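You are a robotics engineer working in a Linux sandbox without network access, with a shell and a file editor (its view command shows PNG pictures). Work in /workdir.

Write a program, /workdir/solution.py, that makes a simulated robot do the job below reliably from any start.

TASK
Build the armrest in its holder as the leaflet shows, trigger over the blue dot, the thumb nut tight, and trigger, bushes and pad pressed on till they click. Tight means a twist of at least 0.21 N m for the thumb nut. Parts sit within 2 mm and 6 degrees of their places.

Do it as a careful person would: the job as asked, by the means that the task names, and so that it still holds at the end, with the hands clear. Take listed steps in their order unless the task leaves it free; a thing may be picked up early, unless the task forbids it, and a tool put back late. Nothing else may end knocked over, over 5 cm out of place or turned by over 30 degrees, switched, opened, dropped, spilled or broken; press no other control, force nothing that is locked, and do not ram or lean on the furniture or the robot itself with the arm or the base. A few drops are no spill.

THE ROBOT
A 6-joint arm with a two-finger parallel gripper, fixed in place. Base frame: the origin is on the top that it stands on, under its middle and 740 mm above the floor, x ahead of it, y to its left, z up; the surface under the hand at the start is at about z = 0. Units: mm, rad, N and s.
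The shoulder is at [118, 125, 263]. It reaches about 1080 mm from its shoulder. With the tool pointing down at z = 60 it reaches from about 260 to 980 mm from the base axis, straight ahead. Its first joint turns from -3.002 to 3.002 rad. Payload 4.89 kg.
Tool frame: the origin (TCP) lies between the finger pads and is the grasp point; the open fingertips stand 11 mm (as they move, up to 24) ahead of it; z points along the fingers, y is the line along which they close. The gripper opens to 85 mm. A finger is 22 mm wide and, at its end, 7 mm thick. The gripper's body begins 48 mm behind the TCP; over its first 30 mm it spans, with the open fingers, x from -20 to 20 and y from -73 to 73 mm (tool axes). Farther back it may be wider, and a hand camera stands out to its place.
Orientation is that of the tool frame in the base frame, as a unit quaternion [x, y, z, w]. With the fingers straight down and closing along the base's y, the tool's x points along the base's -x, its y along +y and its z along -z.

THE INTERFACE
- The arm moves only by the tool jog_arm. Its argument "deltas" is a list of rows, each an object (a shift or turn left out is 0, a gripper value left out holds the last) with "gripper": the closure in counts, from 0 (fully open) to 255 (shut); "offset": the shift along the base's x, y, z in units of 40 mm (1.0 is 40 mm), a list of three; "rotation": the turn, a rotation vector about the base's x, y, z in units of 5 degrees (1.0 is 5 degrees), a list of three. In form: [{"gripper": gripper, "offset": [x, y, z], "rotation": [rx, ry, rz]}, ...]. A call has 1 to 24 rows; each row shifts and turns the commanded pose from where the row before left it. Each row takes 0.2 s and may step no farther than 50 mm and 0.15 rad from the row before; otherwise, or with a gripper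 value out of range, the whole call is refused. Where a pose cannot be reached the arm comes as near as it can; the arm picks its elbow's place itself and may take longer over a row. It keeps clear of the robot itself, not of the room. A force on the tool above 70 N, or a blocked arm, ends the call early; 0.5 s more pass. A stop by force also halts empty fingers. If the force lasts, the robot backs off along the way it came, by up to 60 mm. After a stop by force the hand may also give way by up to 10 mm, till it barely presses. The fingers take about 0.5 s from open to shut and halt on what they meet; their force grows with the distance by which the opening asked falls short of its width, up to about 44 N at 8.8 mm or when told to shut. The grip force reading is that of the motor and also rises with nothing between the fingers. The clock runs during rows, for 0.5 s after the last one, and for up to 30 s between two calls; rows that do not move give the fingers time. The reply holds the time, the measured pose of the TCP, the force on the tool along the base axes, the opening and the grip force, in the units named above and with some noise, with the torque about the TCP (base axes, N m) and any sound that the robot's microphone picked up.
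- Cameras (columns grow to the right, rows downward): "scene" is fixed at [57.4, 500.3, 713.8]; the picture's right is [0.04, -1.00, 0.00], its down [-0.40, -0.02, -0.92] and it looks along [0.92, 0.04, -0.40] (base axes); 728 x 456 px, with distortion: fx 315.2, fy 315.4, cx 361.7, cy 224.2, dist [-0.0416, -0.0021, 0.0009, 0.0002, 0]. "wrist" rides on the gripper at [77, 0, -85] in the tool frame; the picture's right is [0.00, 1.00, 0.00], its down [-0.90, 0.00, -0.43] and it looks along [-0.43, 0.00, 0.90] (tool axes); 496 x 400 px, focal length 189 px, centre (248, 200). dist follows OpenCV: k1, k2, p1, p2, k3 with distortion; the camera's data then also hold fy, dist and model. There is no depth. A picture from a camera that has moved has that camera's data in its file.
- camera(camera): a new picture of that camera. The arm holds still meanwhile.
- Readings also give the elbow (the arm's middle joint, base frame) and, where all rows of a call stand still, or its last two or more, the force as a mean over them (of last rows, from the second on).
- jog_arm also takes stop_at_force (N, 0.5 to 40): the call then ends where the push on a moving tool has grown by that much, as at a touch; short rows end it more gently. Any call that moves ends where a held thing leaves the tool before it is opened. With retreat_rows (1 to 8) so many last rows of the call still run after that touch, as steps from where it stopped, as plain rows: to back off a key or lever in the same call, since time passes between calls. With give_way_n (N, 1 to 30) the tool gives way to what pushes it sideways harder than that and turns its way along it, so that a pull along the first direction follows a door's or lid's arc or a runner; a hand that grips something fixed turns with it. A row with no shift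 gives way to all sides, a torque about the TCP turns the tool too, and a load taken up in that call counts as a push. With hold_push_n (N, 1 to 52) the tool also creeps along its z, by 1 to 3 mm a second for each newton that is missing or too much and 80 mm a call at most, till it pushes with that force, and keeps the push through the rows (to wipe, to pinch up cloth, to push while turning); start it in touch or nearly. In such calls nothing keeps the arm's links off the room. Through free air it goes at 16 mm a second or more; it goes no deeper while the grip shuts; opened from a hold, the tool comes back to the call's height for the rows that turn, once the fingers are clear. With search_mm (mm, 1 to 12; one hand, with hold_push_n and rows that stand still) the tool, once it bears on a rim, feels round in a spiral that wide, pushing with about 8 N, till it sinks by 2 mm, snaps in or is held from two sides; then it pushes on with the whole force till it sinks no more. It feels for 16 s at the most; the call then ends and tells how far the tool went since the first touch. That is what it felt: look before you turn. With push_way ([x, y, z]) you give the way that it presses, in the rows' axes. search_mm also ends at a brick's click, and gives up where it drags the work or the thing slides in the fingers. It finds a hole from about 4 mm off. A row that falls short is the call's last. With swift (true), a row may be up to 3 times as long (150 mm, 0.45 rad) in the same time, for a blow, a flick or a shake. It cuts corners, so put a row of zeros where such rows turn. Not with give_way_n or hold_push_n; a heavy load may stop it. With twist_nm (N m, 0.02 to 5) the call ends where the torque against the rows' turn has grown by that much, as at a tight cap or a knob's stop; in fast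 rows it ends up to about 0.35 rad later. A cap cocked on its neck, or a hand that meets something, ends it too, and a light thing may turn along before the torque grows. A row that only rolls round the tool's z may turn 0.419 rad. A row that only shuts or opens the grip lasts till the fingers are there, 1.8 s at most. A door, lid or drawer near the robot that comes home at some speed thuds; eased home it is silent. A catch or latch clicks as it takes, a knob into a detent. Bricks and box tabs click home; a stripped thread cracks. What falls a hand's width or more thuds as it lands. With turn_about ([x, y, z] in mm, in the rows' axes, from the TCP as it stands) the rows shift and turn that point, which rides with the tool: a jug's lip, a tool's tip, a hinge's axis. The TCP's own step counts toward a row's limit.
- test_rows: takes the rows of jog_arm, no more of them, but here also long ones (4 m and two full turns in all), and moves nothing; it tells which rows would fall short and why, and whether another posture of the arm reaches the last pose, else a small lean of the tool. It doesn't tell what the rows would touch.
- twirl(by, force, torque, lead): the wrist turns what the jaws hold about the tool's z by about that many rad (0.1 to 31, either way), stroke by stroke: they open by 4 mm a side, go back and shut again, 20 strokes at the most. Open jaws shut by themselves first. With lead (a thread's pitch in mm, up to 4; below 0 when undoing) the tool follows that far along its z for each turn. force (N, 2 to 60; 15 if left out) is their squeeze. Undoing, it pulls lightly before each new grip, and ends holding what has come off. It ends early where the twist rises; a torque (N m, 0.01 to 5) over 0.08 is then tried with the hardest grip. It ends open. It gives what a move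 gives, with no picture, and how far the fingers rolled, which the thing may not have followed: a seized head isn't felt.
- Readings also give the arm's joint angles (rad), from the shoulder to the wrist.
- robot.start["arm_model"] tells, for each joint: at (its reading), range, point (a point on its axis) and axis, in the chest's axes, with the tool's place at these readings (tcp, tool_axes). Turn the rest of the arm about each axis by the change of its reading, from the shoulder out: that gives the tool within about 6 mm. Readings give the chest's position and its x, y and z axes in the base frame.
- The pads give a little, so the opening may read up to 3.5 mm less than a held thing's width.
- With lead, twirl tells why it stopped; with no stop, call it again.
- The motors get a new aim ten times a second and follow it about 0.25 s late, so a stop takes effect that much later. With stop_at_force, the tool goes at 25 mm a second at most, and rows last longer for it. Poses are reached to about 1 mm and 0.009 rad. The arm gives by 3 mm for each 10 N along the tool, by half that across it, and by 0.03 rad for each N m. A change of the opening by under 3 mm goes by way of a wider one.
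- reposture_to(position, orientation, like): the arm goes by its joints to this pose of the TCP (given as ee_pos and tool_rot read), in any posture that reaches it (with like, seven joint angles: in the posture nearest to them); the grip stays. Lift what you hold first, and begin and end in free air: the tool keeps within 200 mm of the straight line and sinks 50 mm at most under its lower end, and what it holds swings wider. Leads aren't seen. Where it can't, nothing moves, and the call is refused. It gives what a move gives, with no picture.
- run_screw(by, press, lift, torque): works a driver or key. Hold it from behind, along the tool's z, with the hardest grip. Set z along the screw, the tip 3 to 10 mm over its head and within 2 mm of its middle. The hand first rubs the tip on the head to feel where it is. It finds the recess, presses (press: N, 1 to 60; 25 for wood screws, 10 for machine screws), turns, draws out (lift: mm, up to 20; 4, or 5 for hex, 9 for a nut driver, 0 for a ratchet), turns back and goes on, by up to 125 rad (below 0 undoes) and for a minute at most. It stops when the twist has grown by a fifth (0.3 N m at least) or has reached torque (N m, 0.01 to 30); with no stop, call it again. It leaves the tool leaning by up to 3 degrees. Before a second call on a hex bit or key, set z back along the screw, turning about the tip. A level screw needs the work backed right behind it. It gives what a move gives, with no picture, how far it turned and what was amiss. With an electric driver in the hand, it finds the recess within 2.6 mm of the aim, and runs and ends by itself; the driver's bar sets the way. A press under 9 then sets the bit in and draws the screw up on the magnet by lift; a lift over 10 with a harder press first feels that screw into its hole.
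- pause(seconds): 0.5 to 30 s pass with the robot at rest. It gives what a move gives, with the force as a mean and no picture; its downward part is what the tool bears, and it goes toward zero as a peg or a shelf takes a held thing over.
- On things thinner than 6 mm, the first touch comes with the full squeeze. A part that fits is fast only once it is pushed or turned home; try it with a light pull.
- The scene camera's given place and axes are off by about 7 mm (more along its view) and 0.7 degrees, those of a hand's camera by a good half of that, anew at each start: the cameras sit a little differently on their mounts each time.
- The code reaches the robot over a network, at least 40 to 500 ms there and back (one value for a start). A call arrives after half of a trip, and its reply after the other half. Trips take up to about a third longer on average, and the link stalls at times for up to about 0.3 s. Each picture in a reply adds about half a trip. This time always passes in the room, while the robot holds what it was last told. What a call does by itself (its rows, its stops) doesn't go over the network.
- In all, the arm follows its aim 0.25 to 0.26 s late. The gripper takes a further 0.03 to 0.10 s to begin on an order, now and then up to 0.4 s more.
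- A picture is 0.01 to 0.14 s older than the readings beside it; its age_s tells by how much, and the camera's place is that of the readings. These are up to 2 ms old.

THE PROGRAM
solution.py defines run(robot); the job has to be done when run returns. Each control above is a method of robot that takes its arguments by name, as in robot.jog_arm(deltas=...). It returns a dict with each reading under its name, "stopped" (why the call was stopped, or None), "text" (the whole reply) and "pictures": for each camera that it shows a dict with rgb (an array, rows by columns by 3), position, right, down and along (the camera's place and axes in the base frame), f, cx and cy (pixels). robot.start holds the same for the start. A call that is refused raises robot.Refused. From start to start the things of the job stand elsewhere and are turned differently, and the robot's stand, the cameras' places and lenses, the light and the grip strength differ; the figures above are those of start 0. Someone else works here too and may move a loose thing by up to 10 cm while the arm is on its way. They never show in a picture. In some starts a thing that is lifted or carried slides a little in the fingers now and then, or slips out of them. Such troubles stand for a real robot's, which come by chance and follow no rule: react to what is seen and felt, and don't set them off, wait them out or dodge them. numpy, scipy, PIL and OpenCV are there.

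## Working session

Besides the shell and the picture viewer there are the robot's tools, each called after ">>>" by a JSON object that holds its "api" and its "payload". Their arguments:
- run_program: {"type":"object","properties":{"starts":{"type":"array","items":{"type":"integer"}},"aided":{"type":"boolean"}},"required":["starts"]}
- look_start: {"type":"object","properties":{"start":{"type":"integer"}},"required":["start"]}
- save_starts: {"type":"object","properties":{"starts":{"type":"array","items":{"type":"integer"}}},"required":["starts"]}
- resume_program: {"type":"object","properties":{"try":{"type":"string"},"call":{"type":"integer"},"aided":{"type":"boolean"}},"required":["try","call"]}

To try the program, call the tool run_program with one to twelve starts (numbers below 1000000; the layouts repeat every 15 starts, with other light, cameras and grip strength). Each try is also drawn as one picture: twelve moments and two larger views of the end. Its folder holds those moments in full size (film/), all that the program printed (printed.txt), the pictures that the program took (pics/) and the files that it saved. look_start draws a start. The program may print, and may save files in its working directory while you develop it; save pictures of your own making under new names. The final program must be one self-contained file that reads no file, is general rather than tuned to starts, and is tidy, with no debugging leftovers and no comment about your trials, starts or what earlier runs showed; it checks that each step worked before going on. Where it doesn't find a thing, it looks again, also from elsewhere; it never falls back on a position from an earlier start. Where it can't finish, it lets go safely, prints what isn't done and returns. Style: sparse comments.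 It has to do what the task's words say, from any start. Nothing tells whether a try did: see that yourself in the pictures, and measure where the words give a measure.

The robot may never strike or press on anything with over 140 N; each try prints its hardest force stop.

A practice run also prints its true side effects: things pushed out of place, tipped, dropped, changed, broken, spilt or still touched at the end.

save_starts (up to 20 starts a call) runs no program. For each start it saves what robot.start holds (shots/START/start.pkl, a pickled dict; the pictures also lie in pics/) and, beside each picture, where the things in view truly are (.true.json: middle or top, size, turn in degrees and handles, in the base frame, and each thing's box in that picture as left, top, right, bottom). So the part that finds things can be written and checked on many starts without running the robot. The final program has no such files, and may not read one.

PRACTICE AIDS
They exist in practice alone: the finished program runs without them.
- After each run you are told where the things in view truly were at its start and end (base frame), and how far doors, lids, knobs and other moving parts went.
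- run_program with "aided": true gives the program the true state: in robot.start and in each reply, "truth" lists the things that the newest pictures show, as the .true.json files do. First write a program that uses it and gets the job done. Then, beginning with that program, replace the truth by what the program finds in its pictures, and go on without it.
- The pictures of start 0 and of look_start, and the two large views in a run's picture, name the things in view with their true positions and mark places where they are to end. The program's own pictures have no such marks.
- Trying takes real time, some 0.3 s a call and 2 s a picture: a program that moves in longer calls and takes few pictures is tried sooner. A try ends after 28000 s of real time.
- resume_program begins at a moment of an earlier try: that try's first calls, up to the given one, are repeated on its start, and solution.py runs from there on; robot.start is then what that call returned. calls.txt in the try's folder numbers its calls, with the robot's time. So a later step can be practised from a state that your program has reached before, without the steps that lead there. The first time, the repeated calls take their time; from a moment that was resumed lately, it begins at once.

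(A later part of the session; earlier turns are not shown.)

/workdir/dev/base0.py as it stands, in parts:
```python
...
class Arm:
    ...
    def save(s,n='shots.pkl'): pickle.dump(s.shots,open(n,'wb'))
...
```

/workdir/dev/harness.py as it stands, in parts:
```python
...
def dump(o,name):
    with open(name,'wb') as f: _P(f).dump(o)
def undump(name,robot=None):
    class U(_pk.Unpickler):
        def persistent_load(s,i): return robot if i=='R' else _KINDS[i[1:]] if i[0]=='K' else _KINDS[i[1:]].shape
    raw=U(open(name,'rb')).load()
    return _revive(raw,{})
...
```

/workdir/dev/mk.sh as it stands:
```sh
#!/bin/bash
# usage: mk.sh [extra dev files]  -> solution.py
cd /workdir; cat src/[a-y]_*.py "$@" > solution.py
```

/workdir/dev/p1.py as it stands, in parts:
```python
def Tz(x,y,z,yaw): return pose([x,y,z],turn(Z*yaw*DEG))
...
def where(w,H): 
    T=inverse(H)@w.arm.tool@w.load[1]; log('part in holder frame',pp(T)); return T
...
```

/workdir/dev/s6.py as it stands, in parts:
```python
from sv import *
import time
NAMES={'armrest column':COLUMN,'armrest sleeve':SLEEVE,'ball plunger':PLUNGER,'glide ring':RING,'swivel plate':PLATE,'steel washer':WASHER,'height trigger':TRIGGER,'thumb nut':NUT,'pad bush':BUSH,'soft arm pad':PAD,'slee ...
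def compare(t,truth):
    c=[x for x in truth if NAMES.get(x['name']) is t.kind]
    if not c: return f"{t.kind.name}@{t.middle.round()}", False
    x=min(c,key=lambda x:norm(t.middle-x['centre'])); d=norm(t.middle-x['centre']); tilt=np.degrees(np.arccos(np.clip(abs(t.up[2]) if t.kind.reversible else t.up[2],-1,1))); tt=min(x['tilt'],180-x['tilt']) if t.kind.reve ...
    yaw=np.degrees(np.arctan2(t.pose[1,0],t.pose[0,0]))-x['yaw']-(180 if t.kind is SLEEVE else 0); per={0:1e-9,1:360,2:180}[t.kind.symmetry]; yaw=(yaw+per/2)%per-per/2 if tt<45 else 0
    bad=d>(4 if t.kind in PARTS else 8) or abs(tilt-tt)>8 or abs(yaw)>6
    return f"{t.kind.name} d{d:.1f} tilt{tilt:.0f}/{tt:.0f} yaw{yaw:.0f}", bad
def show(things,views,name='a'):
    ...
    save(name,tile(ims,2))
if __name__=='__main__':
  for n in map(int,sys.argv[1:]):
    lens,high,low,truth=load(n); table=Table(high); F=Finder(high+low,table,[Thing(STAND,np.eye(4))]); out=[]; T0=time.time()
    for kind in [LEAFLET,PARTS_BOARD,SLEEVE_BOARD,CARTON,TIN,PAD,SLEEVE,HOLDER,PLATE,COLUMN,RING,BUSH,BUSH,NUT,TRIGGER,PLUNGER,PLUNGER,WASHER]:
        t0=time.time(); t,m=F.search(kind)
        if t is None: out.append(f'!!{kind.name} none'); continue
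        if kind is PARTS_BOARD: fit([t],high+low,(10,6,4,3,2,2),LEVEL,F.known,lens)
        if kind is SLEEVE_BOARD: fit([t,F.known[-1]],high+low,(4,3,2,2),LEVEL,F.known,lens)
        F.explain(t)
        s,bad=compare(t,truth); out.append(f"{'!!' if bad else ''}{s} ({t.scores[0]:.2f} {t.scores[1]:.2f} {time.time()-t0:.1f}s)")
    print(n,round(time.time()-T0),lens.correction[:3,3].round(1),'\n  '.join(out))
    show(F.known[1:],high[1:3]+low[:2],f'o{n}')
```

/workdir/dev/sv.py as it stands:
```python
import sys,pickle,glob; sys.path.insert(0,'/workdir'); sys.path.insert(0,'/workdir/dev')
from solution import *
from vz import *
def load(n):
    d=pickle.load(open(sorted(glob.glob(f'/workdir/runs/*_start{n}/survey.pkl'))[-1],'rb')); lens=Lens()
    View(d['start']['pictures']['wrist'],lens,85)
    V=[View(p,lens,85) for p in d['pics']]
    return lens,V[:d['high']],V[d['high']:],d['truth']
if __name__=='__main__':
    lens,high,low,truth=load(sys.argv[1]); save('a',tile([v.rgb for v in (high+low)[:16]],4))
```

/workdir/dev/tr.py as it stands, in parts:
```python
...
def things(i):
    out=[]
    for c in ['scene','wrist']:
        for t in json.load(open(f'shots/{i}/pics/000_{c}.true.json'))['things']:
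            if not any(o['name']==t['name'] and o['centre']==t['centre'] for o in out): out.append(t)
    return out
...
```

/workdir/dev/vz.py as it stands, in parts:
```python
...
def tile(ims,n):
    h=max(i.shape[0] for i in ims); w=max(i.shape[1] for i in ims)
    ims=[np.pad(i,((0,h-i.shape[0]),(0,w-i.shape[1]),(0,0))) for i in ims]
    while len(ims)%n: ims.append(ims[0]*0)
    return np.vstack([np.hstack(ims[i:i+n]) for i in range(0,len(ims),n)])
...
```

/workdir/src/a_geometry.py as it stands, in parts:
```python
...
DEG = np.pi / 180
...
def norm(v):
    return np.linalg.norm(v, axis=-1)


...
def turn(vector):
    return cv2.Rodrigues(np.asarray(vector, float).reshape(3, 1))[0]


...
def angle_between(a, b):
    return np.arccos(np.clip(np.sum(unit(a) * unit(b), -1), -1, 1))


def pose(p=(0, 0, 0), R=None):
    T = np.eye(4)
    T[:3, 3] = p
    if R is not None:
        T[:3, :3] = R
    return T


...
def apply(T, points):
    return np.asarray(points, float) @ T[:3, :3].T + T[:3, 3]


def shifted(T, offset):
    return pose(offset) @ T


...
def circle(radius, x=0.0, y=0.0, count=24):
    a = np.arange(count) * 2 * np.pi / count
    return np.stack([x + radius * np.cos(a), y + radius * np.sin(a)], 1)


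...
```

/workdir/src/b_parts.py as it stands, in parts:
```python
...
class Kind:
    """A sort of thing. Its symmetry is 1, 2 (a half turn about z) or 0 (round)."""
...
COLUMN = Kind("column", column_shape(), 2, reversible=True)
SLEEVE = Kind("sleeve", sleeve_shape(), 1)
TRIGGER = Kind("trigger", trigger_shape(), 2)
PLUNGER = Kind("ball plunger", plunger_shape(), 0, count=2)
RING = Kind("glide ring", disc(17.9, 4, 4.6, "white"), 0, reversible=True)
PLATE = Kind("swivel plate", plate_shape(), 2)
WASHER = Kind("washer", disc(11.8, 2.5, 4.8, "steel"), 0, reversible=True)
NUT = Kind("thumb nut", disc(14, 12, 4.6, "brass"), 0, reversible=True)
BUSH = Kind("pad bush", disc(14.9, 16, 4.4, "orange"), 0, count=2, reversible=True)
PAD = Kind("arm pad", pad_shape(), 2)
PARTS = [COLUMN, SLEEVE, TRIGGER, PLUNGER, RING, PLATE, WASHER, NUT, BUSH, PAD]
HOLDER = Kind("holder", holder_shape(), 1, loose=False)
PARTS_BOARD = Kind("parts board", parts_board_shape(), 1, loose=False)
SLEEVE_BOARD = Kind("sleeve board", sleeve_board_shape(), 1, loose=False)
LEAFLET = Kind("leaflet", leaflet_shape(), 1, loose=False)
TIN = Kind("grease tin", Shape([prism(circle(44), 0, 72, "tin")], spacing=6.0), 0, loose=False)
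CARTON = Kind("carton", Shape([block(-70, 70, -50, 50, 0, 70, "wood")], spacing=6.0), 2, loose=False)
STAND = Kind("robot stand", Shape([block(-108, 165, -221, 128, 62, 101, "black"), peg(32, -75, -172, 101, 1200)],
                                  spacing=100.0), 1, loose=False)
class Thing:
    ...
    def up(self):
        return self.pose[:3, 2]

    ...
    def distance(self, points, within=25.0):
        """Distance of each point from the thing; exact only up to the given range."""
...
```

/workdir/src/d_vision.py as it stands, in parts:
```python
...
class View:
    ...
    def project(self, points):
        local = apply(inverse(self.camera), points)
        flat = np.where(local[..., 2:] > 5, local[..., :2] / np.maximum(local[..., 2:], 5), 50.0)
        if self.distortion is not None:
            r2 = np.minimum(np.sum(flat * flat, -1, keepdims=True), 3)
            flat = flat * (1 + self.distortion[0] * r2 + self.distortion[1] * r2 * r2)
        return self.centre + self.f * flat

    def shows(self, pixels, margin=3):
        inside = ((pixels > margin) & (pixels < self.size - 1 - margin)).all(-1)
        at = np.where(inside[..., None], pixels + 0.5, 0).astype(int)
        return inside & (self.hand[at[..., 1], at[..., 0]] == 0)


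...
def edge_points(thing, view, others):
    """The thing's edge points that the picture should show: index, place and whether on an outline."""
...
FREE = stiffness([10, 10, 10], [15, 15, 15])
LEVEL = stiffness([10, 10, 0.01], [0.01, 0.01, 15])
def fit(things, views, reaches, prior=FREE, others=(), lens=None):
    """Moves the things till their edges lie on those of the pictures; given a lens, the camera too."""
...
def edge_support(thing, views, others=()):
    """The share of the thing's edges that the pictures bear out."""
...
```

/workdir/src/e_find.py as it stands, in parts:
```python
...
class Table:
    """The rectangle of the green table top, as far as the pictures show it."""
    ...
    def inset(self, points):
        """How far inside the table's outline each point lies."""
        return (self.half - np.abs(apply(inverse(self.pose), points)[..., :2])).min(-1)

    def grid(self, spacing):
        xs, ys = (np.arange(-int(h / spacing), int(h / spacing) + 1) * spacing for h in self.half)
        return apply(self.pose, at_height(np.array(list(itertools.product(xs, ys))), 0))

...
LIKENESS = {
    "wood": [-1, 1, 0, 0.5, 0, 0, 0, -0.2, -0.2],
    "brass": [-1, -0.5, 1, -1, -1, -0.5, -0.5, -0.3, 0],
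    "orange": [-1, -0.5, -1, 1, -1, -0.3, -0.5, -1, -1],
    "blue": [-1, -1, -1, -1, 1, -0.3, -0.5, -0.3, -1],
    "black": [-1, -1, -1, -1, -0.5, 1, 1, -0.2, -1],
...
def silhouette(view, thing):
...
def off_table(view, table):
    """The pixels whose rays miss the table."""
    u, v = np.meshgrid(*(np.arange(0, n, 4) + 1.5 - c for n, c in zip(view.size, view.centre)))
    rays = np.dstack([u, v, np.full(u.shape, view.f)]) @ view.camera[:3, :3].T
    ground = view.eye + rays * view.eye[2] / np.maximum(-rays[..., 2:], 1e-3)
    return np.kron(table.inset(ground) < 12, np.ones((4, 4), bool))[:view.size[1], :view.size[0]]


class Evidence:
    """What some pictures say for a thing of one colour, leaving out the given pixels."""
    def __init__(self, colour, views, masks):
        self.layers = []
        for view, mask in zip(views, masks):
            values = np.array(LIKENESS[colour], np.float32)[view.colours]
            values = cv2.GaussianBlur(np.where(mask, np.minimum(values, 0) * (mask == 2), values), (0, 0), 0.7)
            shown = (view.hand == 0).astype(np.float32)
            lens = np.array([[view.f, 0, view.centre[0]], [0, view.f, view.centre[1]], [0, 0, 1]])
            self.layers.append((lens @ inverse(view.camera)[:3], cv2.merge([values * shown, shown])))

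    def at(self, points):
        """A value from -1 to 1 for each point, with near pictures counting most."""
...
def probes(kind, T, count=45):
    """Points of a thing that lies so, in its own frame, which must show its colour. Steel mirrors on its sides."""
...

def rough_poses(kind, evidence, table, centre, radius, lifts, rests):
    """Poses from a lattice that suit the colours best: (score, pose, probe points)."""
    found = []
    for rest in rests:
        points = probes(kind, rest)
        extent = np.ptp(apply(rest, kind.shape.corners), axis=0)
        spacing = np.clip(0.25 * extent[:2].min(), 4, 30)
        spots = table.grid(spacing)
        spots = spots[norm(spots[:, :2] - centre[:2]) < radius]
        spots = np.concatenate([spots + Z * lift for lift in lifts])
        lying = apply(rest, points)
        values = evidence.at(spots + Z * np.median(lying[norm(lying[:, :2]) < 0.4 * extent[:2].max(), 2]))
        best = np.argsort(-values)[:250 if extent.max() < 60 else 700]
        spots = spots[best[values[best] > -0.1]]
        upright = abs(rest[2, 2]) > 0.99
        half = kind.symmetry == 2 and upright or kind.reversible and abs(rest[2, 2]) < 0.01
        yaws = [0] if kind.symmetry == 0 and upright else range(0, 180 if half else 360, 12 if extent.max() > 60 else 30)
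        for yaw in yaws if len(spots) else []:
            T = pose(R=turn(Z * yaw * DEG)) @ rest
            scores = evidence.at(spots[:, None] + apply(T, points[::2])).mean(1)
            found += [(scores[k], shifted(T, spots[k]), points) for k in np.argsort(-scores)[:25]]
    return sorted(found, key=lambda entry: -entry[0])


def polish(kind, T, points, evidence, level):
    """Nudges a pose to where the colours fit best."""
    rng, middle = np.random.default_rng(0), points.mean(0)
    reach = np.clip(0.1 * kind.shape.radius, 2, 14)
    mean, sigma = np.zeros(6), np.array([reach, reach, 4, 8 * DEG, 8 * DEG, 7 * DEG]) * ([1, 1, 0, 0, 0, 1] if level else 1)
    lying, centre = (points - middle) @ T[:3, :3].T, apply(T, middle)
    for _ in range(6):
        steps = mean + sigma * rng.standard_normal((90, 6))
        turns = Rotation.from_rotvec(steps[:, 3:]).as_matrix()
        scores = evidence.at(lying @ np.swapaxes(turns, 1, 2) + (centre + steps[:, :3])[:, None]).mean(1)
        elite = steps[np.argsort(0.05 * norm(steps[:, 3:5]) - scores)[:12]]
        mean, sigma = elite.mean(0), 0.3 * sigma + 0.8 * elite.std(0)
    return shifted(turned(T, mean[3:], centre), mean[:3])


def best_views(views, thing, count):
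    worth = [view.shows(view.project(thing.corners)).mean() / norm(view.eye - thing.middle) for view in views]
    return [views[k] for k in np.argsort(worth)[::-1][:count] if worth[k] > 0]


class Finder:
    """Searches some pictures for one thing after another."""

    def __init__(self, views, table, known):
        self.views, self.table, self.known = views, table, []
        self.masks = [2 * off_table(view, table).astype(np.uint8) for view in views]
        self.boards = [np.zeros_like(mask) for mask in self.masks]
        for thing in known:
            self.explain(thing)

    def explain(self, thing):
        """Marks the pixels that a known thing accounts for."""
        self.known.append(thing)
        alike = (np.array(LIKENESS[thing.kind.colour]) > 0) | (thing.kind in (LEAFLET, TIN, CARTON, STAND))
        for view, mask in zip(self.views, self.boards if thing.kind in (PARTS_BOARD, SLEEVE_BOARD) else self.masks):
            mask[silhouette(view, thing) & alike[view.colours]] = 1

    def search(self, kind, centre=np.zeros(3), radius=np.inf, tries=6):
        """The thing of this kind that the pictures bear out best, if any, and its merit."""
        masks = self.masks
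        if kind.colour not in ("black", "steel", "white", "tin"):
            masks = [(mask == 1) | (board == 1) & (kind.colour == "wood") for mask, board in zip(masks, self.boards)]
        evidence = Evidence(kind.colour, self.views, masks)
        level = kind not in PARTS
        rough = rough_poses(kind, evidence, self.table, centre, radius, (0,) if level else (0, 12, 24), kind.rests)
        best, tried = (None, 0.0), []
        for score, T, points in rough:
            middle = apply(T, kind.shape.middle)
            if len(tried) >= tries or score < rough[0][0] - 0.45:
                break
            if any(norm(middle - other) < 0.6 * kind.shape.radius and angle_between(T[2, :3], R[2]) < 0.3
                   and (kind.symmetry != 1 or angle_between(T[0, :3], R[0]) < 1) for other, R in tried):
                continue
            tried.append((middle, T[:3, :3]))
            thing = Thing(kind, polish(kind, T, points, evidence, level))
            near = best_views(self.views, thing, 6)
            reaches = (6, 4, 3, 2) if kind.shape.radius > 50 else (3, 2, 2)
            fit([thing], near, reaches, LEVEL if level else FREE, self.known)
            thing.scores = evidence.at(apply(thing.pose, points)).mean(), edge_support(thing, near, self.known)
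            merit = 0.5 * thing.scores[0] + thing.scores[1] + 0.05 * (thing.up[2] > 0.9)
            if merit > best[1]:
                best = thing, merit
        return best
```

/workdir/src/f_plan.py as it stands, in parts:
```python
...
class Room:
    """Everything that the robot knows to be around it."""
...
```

View /workdir/v/a.png

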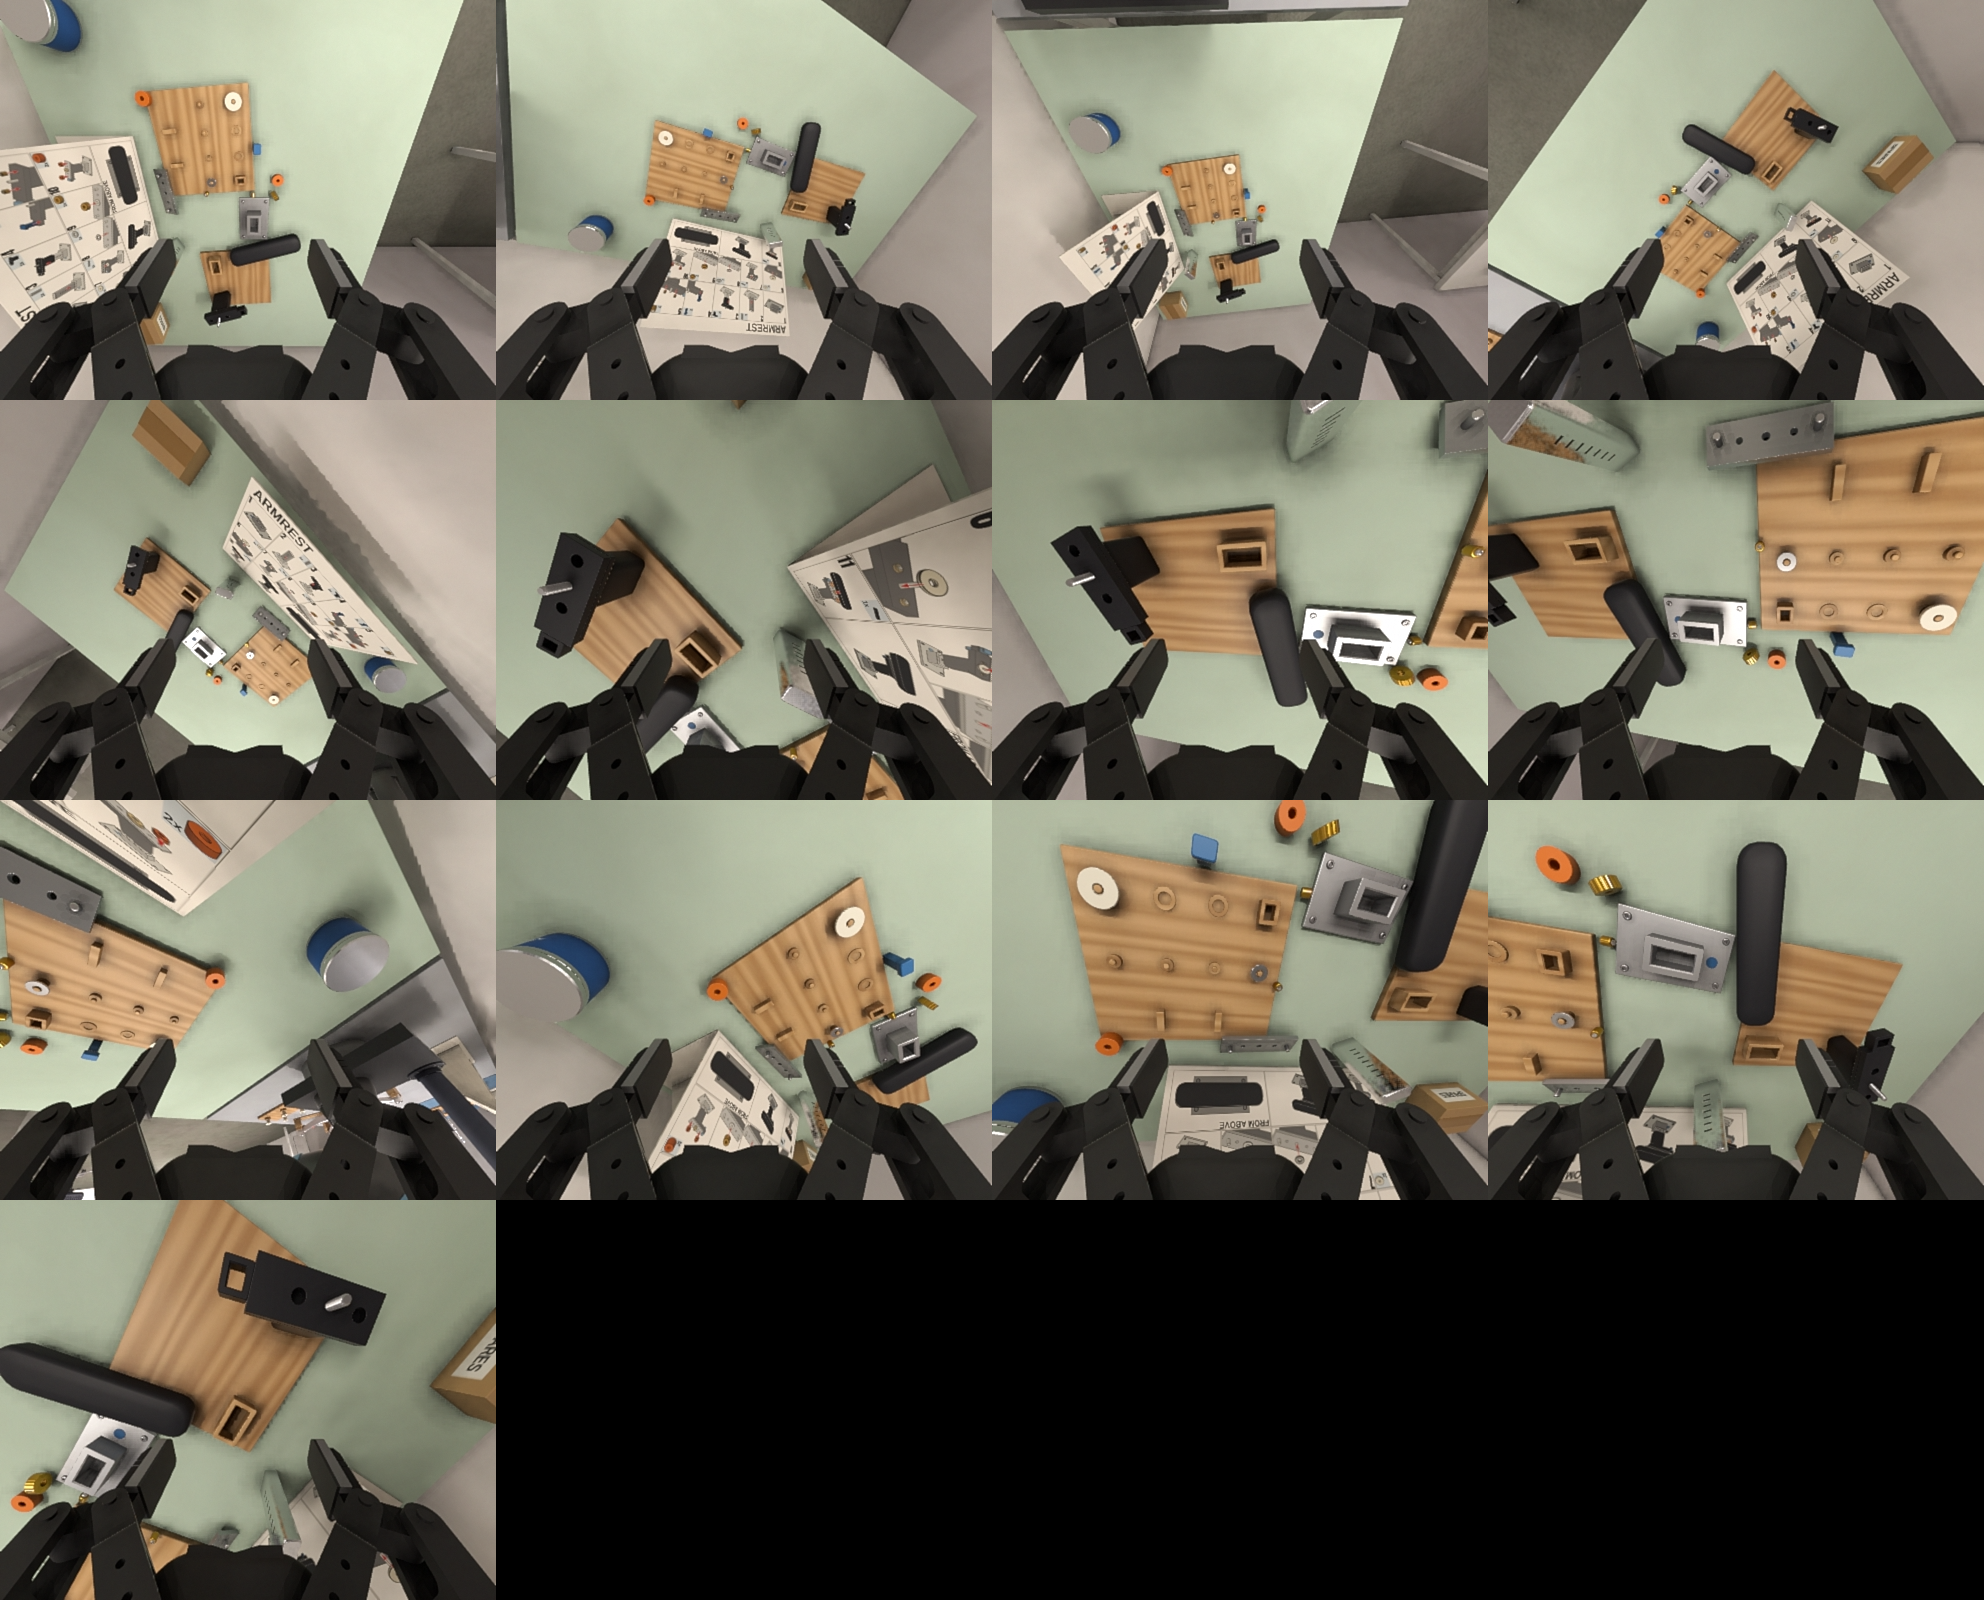

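```bash
cd /workdir && python3 - <<'E'
import re
s=open('src/e_find.py').read()
a=s.index('def rough_poses'); 
s=s[:a]+'''def rough_poses(kind, evidence, table, centre, radius):
    """Poses from a lattice that suit the colours best: (score, pose, probe points)."""
    found = []
    for rest in kind.rests:
        points = probes(kind, rest)
        extent = np.ptp(apply(rest, kind.shape.corners), axis=0)
        spots = table.grid(np.clip(0.25 * extent[:2].min(), 4, 30))
        spots = spots[norm(spots[:, :2] - centre[:2]) < radius]
        spots = np.concatenate([spots + Z * lift for lift in ((0, 12, 24) if kind in PARTS else (0,))])
        lying = apply(rest, points)
        values = evidence.at(spots + Z * np.median(lying[norm(lying[:, :2]) < 0.4 * extent[:2].max(), 2]))
        best = np.argsort(-values)[:250 if extent.max() < 60 else 700]
        spots = spots[best[values[best] > -0.1]]
        upright = abs(rest[2, 2]) > 0.99
        half = (kind.symmetry == 2 or kind is HOLDER) and upright or kind.reversible and abs(rest[2, 2]) < 0.01
        yaws = [0] if kind.symmetry == 0 and upright else range(0, 180 if half else 360, 10 if extent.max() > 60 else 30)
        for yaw in yaws if len(spots) else []:
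            T = pose(R=table.pose[:3, :3] @ turn(Z * yaw * DEG)) @ rest
            scores = evidence.at(spots[:, None] + apply(T, points[::2])).mean(1)
            if kind is LEAFLET:
                scores -= table.inset(spots[:, None] + apply(T, kind.shape.corners)).min(1) < -30
            found += [(scores[k], shifted(T, spots[k]), points) for k in np.argsort(-scores)[:25]]
    return sorted(found, key=lambda entry: -entry[0])


'''+s[s.index('def polish'):s.index('class Finder')]+'''class Finder:
    """Searches some pictures for one thing after another."""

    def __init__(self, views, room, ignore=()):
        self.views, self.room, self.known = views, room, []
        self.beyond = [off_table(view, room.table) for view in views]
        self.taken = [np.zeros_like(mask) for mask in self.beyond]
        self.boards = [np.zeros_like(mask) for mask in self.beyond]
        for thing in [room.stand] + room.things:
            if thing not in ignore:
                self.explain(thing)

    def explain(self, thing):
        """Marks the pixels that a known thing accounts for."""
        self.known.append(thing)
        alike = (np.array(LIKENESS[thing.kind.colour]) > 0) | (thing.kind in (LEAFLET, TIN, CARTON, STAND))
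        for view, mask in zip(self.views, self.boards if thing.kind in BOARDS else self.taken):
            mask |= silhouette(view, thing) & alike[view.colours]

    def evidence(self, colour):
        grey = colour in ("black", "steel", "white", "tin")
        return Evidence(colour, self.views, [taken | beyond & grey | board & (colour == "wood") for taken, beyond, board
                                             in zip(self.taken, self.beyond, self.boards)])

    def unlikely(self, thing):
        """A penalty for a thing that floats, or is sunk into something."""
        points = apply(thing.pose, thing.shape.points)
        gap = np.min([points[:, 2]] + [other.distance(points) for other in self.known])
        return np.clip(0.03 * (abs(gap) - 4), 0, 0.3) * (thing.kind in PARTS)

    def search(self, kind, centre=np.zeros(3), radius=np.inf, tries=8):
        """The thing of this kind that the pictures bear out best, if any, and its merit."""
        evidence, level = self.evidence(kind.colour), kind not in PARTS
        rough = rough_poses(kind, evidence, self.room.table, centre, radius)
        best, tried = (None, 0.0), []
        for score, T, points in rough:
            middle = apply(T, kind.shape.middle)
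            if len(tried) >= tries or score < rough[0][0] - 0.45:
                break
            if any(norm(middle - other) < 0.5 * kind.shape.radius and angle_between(T[2, :3], R[2]) < 0.3
                   and (kind.symmetry == 0 or angle_between(T[0, :3], R[0]) < 0.6) for other, R in tried):
                continue
            tried.append((middle, T[:3, :3]))
            thing = Thing(kind, polish(kind, T, points, evidence, level))
            near = best_views(self.views, thing, 6)
            fit([thing], near, (6, 4, 3, 2) if kind.shape.radius > 50 else (3, 2, 2), LEVEL if level else FREE, self.known)
            thing.scores = evidence.at(apply(thing.pose, points)).mean(), edge_support(thing, near, self.known), self.unlikely(thing)
            merit = 0.5 * thing.scores[0] + thing.scores[1] + 0.05 * (thing.up[2] > 0.9) - thing.scores[2]
            if merit > best[1]:
                best = thing, merit
        return best
'''
s=s.replace("np.where(mask, np.minimum(values, 0) * (mask == 2), values)","np.where(mask, np.minimum(values, 0) * (view.colours == 0), values)")
open('src/e_find.py','w').write(s)
s=open('src/b_parts.py').read()
s=s.replace('''LEAFLET = Kind(''','''BOARDS = [PARTS_BOARD, SLEEVE_BOARD]
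LEAFLET = Kind(''')
open('src/b_parts.py','w').write(s)
s=open('dev/s6.py').read()
s=s[:s.index("if __name__")]+'''if __name__=='__main__':
  for n in map(int,sys.argv[1:]):
    lens,high,low,truth=load(n); R=Room(); R.table=Table(high); out=[]; T0=time.time()
    def note(t,kind):
        if t is None: out.append(f'!!{kind.name} none'); return
        s,bad=compare(t,truth); out.append(f"{'!!' if bad else ''}{s} ({' '.join('%.2f'%v for v in t.scores)})"); R.things.append(t); F.explain(t)
    F=Finder(high,R); note(F.search(LEAFLET)[0],LEAFLET)
    F=Finder(high+low,R)
    for kind in [PARTS_BOARD,SLEEVE_BOARD]:
        t,m=F.search(kind)
        if kind is PARTS_BOARD: fit([t],high+low,(10,6,4,3,2,2),LEVEL,F.known,lens)
        if kind is SLEEVE_BOARD: fit([t,F.known[-1]],high+low,(4,3,2,2),LEVEL,F.known,lens)
        note(t,kind)
    F=Finder(high+low,R)
    for kind in [CARTON,TIN,PAD,SLEEVE,HOLDER,PLATE,COLUMN,RING,BUSH,BUSH,NUT,TRIGGER,PLUNGER,PLUNGER,WASHER]:
        note(F.search(kind)[0],kind)
    print(n,round(time.time()-T0),lens.correction[:3,3].round(1),' | '.join(o for o in out if '!!' in o or 'holder' in o or 'V' in os.environ))
    show(F.known[1:],high[1:3]+low[:2],f'o{n}'); dump(dict(room=R,lens=lens),f'/workdir/dev/rooms/{n}.pkl')
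'''
s=s.replace('import time','import time,os')
open('dev/s6.py','w').write(s)
E
mkdir -p dev/rooms; dev/mk.sh dev/harness.py dev/p1.py && cd dev && (python3 s6.py 15 16 17 18 19 20 21 22 > /tmp/a1 2>&1 & python3 s6.py 23 24 25 26 27 28 29 > /tmp/a2 2>&1; wait; cat /tmp/a1 /tmp/a2)
```

```text
15 26 [ 3.  -0.6 -0.3] !!leaflet d45.0 tilt0/0 yaw-1 (0.79 0.17 0.00) | holder@[810. 158.  20.] (0.78 0.57 0.00) | !!swivel plate d81.1 tilt24/24 yaw-4 (0.76 0.49 0.30) | !!column d6.7 tilt6/0 yaw-2 (0.79 0.30 0.00) | !!ball plunger d2.4 tilt6/76 yaw0 (0.42 0.57 0.00) | !!ball plunger d4.2 tilt3/0 yaw0 (0.22 0.51 0.00) | !!washer d142.0 tilt4/0 yaw-0 (0.90 0.27 0.00)
16 24 [ 2.2 -2.3 -9.5] !!arm pad d4.2 tilt2/0 yaw-0 (0.66 0.60 0.00) | holder@[810. 111.  20.] (0.84 0.56 0.00) | !!ball plunger d397.6 tilt0/0 yaw-0 (0.00 0.00 0.00) | !!ball plunger d397.6 tilt0/0 yaw-0 (0.00 0.00 0.00)
17 26 [-0.9 -1.8 -0.5] holder@[809. 160.  20.] (0.57 0.67 0.00) | !!column d8.5 tilt82/90 yaw0 (0.59 0.44 0.30) | !!ball plunger d1.7 tilt12/0 yaw-0 (0.07 0.68 0.00) | !!ball plunger d0.9 tilt9/0 yaw0 (0.09 0.65 0.00) | !!washer d854.5 tilt30/0 yaw-0 (0.38 0.66 0.07)
18 25 [ 2.2 -4.2  4. ] !!leaflet d9.2 tilt0/0 yaw-1 (0.76 0.34 0.00) | !!arm pad d3.6 tilt175/5 yaw0 (0.85 0.62 0.00) | holder@[531. 120.  20.] (0.80 0.71 0.00) | !!ball plunger d6.2 tilt3/0 yaw0 (0.16 0.58 0.00) | !!ball plunger d25.4 tilt2/0 yaw0 (0.04 0.00 0.05)
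19 25 [ 1.2  1.5 -0. ] !!leaflet d22.7 tilt0/0 yaw-5 (0.73 0.27 0.00) | holder@[ 756. -388.   20.] (0.67 0.74 0.00) | !!column d14.0 tilt14/0 yaw2 (0.81 0.33 0.00) | !!glide ring d599.5 tilt88/0 yaw-0 (0.83 0.27 0.00) | !!ball plunger d1.0 tilt11/0 yaw-0 (0.10 0.73 0.00) | !!ball plunger d3.9 tilt21/0 yaw0 (0.30 0.61 0.02) | !!washer d397.9 tilt10/0 yaw-0 (0.85 0.39 0.01)
20 27 [-2.1  0.4 -3.9] !!leaflet d14.3 tilt0/0 yaw-1 (0.74 0.29 0.00) | holder@[ 290. -340.   20.] (0.66 0.72 0.00) | !!column d8.2 tilt8/0 yaw2 (0.73 0.40 0.00) | !!ball plunger d3.6 tilt79/0 yaw0 (-0.01 0.53 0.00) | !!ball plunger none | !!washer d223.0 tilt60/0 yaw-0 (0.61 0.43 0.00)
21 28 [ 1.6 -0.5 -1.7] !!leaflet d9.0 tilt0/0 yaw1 (0.83 0.35 0.00) | holder@[811. 211.  20.] (0.80 0.71 0.00) | !!ball plunger none | !!ball plunger none | !!washer d930.8 tilt44/0 yaw0 (0.34 0.59 0.11)
22 23 [-8.3 -2.2 -3. ] !!leaflet d20.9 tilt0/0 yaw4 (0.77 0.42 0.00) | holder@[ 510. -239.   20.] (0.81 0.72 0.00) | !!ball plunger none
23 28 [-1.5 -1.9 -6.7] holder@[529. 120.  20.] (0.80 0.58 0.00) | !!column d20.6 tilt20/0 yaw4 (0.74 0.28 0.00) | !!ball plunger d3.2 tilt11/0 yaw0 (0.05 0.54 0.00) | !!ball plunger d3.6 tilt102/0 yaw0 (0.07 0.45 0.00)
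24 30 [ 1.4 -5.4 -2.5] holder@[811.  60.  20.] (0.73 0.74 0.00) | !!column d16.5 tilt16/0 yaw2 (0.63 0.33 0.00) | !!ball plunger d0.9 tilt9/0 yaw0 (0.38 0.75 0.00)
25 26 [ 1.6 -5.1  1.8] !!leaflet d10.7 tilt0/0 yaw-4 (0.81 0.32 0.00) | !!sleeve board d1.1 tilt0/0 yaw-180 (0.78 0.55 0.00) | holder@[810.  60.  20.] (0.74 0.74 0.00) | !!ball plunger d4.5 tilt82/0 yaw-0 (0.25 0.60 0.00) | !!washer d858.3 tilt38/0 yaw0 (0.15 0.75 0.07)
26 24 [-2.6  1.5  1.3] holder@[ 290. -341.   20.] (0.70 0.75 0.00) | !!column d7.0 tilt5/0 yaw-2 (0.78 0.32 0.00) | !!pad bush d1.9 tilt12/38 yaw-0 (0.76 0.54 0.02) | !!ball plunger d3.1 tilt11/0 yaw-0 (0.25 0.61 0.00) | !!washer d802.4 tilt33/0 yaw-0 (0.60 0.37 0.13)
27 24 [-2.1 -4.8 -0.3] !!leaflet d71.5 tilt0/0 yaw1 (0.77 0.25 0.00) | holder@[810. 210.  20.] (0.77 0.71 0.00) | !!column d22.6 tilt23/0 yaw-2 (0.86 0.25 0.00) | !!glide ring d474.7 tilt86/0 yaw0 (0.66 0.26 0.01) | !!ball plunger d122.6 tilt3/0 yaw-0 (0.00 0.30 0.00) | !!ball plunger d121.8 tilt13/0 yaw0 (0.00 0.30 0.00) | !!washer d247.8 tilt10/0 yaw-0 (0.89 0.34 0.00)
28 27 [ 2.4 -2.2  3.7] !!leaflet d8.3 tilt0/0 yaw-0 (0.79 0.31 0.00) | holder@[860. 261.  20.] (0.75 0.67 0.00) | !!column d430.4 tilt14/0 yaw-78 (0.58 0.31 0.06) | !!thumb nut d2.0 tilt21/30 yaw0 (0.74 0.66 0.00) | !!ball plunger d4.7 tilt81/0 yaw-0 (0.00 0.46 0.00) | !!washer d722.0 tilt15/0 yaw-0 (0.36 0.30 0.00)
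29 26 [-0.6  2.  -4.5] !!leaflet d22.7 tilt0/0 yaw-7 (0.75 0.20 0.00) | holder@[810.  59.  20.] (0.83 0.66 0.00) | !!column d16.9 tilt16/0 yaw-1 (0.81 0.30 0.00) | !!ball plunger d3.1 tilt84/0 yaw-0 (0.08 0.56 0.00) | !!ball plunger d3.2 tilt83/0 yaw-0 (0.09 0.50 0.00) | !!washer d297.5 tilt39/0 yaw0 (0.88 0.33 0.00)
```

```bash
cd /workdir/dev && cat > s7.py <<'E'
from s6 import *
ims=[]
for n in [16,22,27]:
    lens,high,low,truth=load(n); d=undump(f'rooms/{n}.pkl'); lens.correction=d['lens'].correction
    x=[t for t in truth if t['name']=='leaflet'][0]; print(x)
    t=Thing(LEAFLET,Tz(*x['centre'][:2],0,x['yaw']))
    vs=sorted(high+low,key=lambda v:-v.shows(v.project(apply(t.pose,t.shape.points))).mean())[:3]
    for v in vs:
        im=up(v.rgb,1.4); _,P,_o=edge_points(t,v,[])
        for p in v.project(P): cv2.circle(im,tuple(np.round((p*1.4+.2)*8).astype(int)),9,(255,0,0),-1,cv2.LINE_AA,3)
        ims.append(im)
save('a',tile(ims,3))
E
python3 s7.py
```

```text
{'name': 'leaflet', 'centre': [824.0, -258.0, 133.0], 'size': [420.0, 193.0, 265.0], 'yaw': -179.0, 'tilt': 0, 'foot_top_z': [0.0, 265.0]}
{'name': 'leaflet', 'centre': [382.0, -622.0, 133.0], 'size': [420.0, 193.0, 265.0], 'yaw': 177.0, 'tilt': 0, 'foot_top_z': [0.0, 265.0]}
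{'name': 'leaflet', 'centre': [717.0, -147.0, 133.0], 'size': [420.0, 193.0, 265.0], 'yaw': -180.0, 'tilt': 0, 'foot_top_z': [0.0, 265.0]}
```

View /workdir/v/a.png

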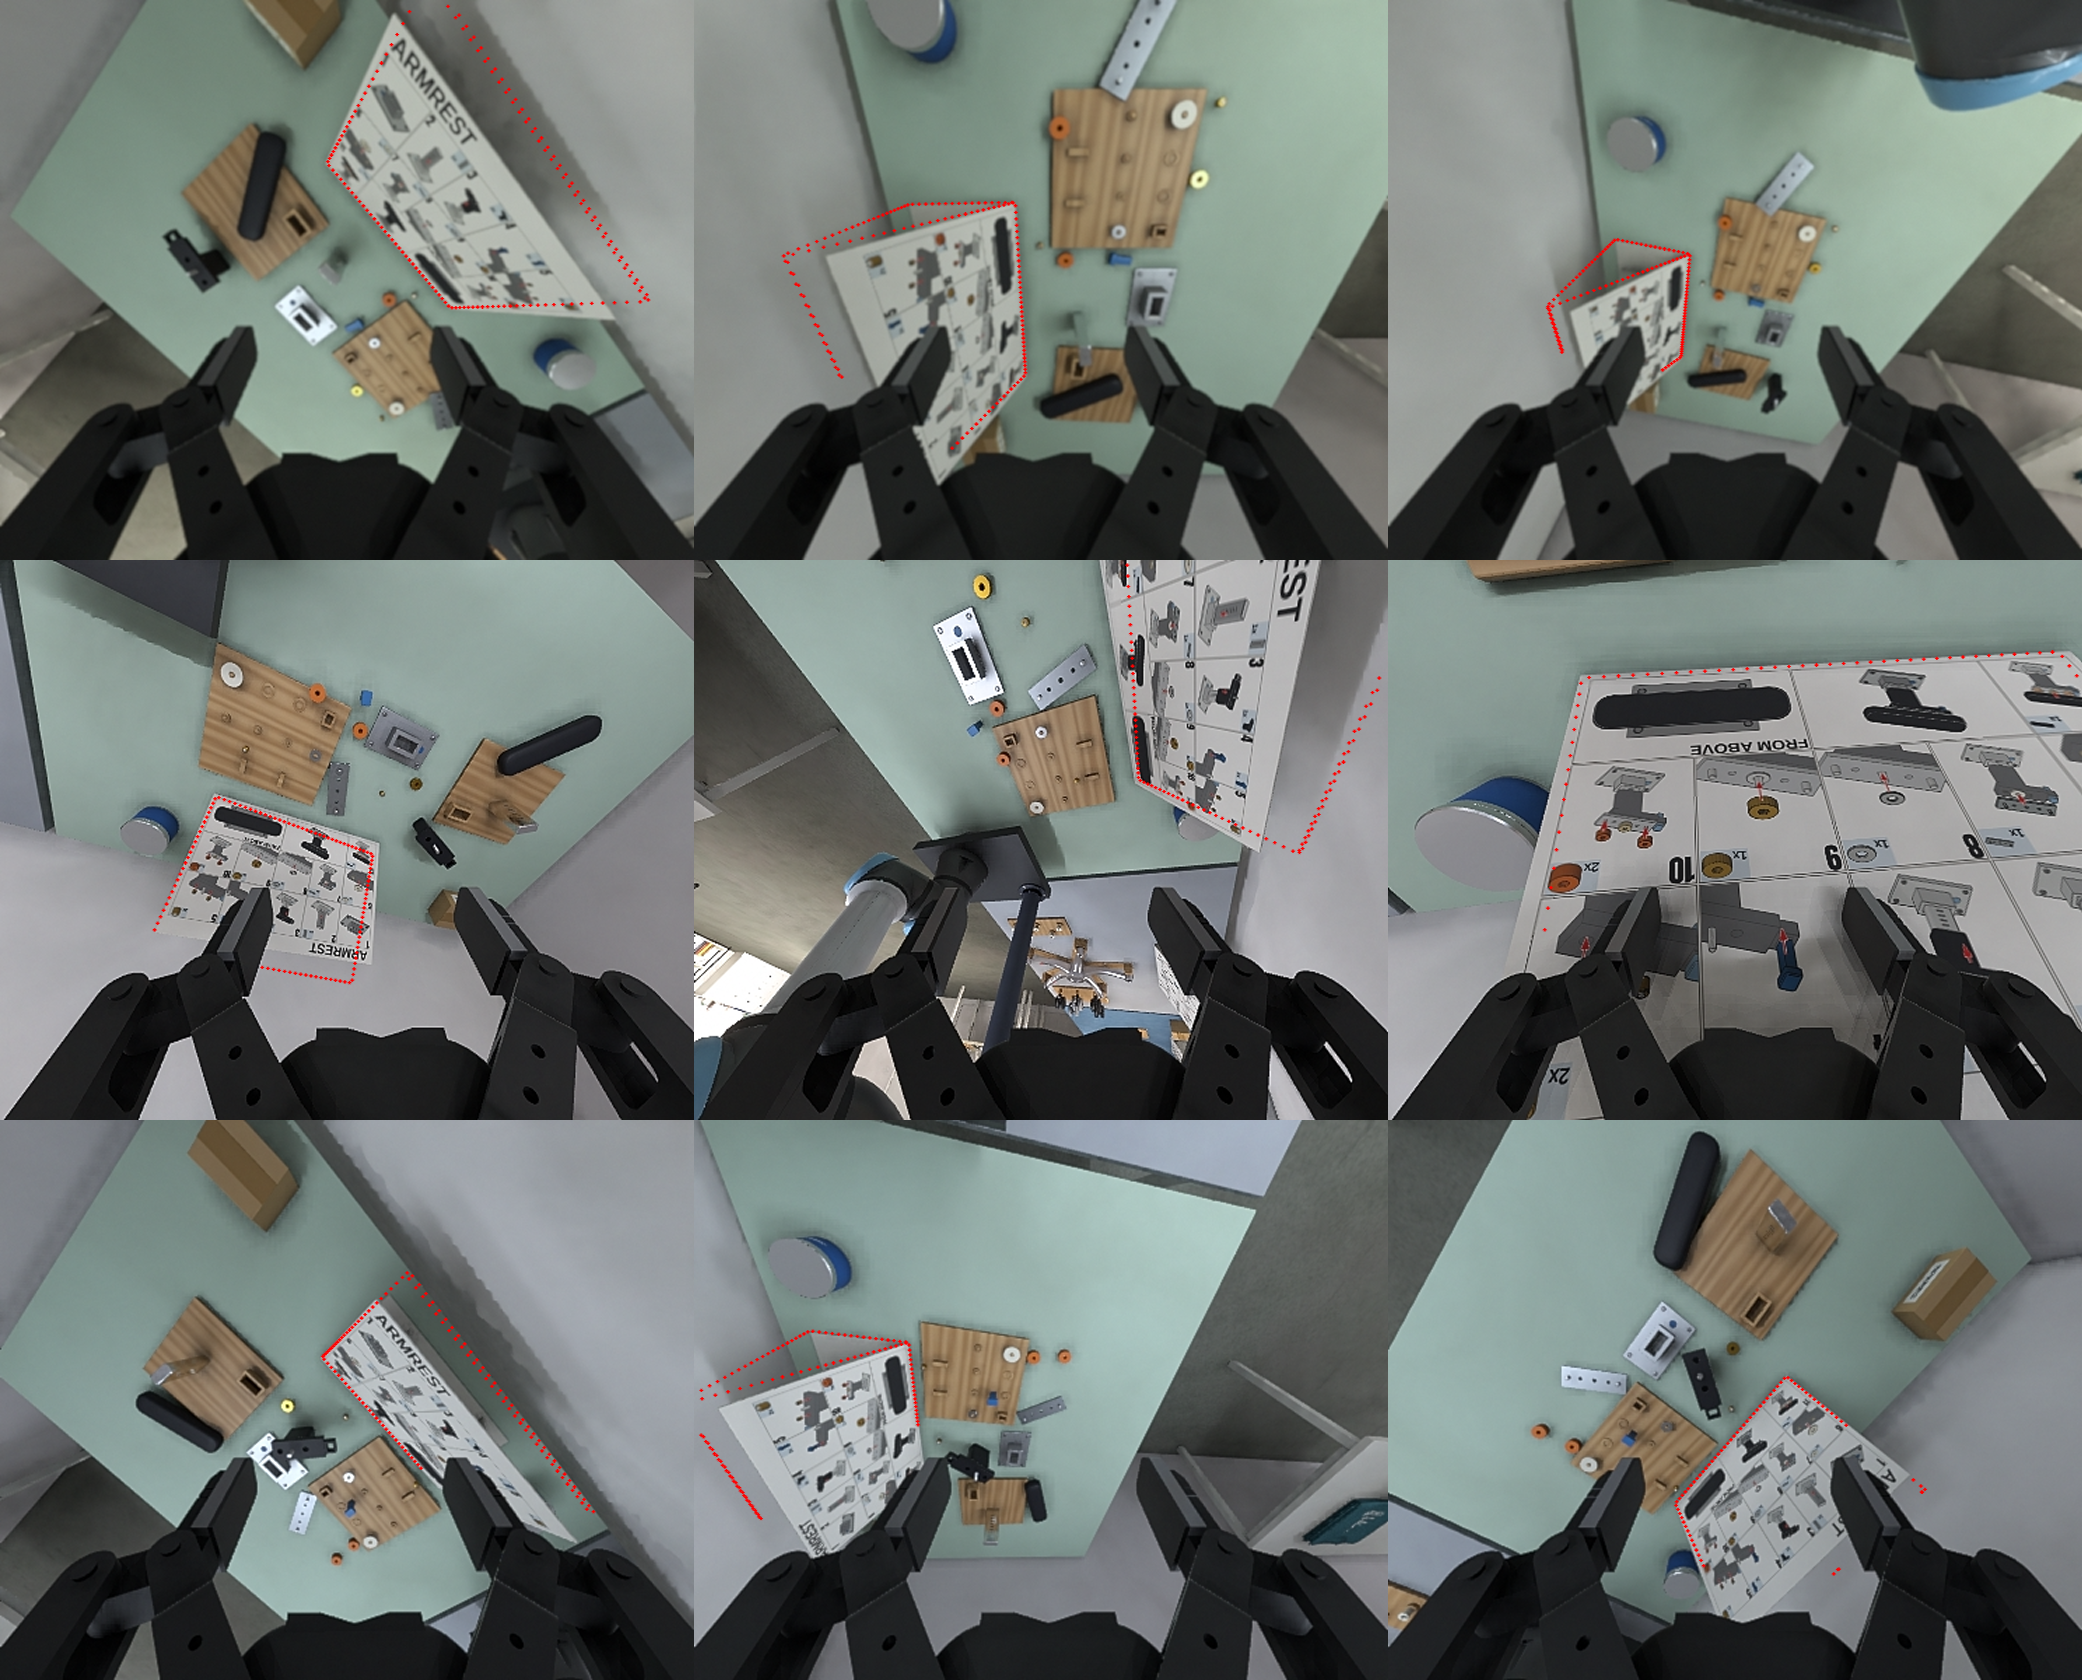

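```bash
cd /workdir && ls runs/021_start22 runs/020_start22 2>/dev/null | head -20; d=$(ls -d runs/*_start22 | tail -1); cat $d/printed.txt | head; grep -n STOP $d/log.txt | cut -c1-250; cd dev; python3 - <<'E'
from s6 import *
import collections
for n in range(15,30):
    lens,high,low,truth=load(n); c=collections.Counter(t['name'] for t in truth)
    for k,v in c.items():
        if v>(2 if k in('ball plunger','pad bush') else 1): print(n,k,[(t['centre'],t['yaw']) for t in truth if t['name']==k])
E
```

```text
runs/020_start22:
calls.txt
film
film.png
log.txt
pics
printed.txt
solution.py
survey.pkl
26 leaflet [([679.0, -340.0, 133.0], -90.0), ([680.0, -378.0, 133.0], -93.0)]
```

```bash
cd /workdir/dev && cat > s8.py <<'E'
from s6 import *
ims=[]
PAL=np.array([[0,160,0],[200,140,80],[255,255,0],[255,100,0],[0,0,255],[0,0,0],[70,70,70],[160,160,160],[255,255,255]],np.uint8)
for n in [16,18,20,21,22,27,28,29]:
    lens,high,low,truth=load(n); d=undump(f'rooms/{n}.pkl'); lens.correction=d['lens'].correction
    for x in [t for t in truth if t['name']=='ball plunger'][:2]:
        c=np.array(x['centre']); vs=sorted([v for v in high+low if v.shows(v.project(c[None]),10)[0]],key=lambda v:norm(v.eye-c))[:3]
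        for v in vs:
            u,w=np.round(v.project(c)).astype(int); sl=np.s_[w-9:w+10,u-9:u+10]
            a=cv2.resize(v.rgb[sl],(114,114),interpolation=cv2.INTER_NEAREST); b=cv2.resize(PAL[v.colours[sl]],(114,114),interpolation=cv2.INTER_NEAREST)
            cv2.putText(b,f'{n} {norm(v.eye-c):.0f}',(2,12),0,0.45,(255,255,255)); ims.append(np.hstack([a,b]))
save('a',tile(ims,6))
E
python3 s8.py
```

```text
(no output)
```

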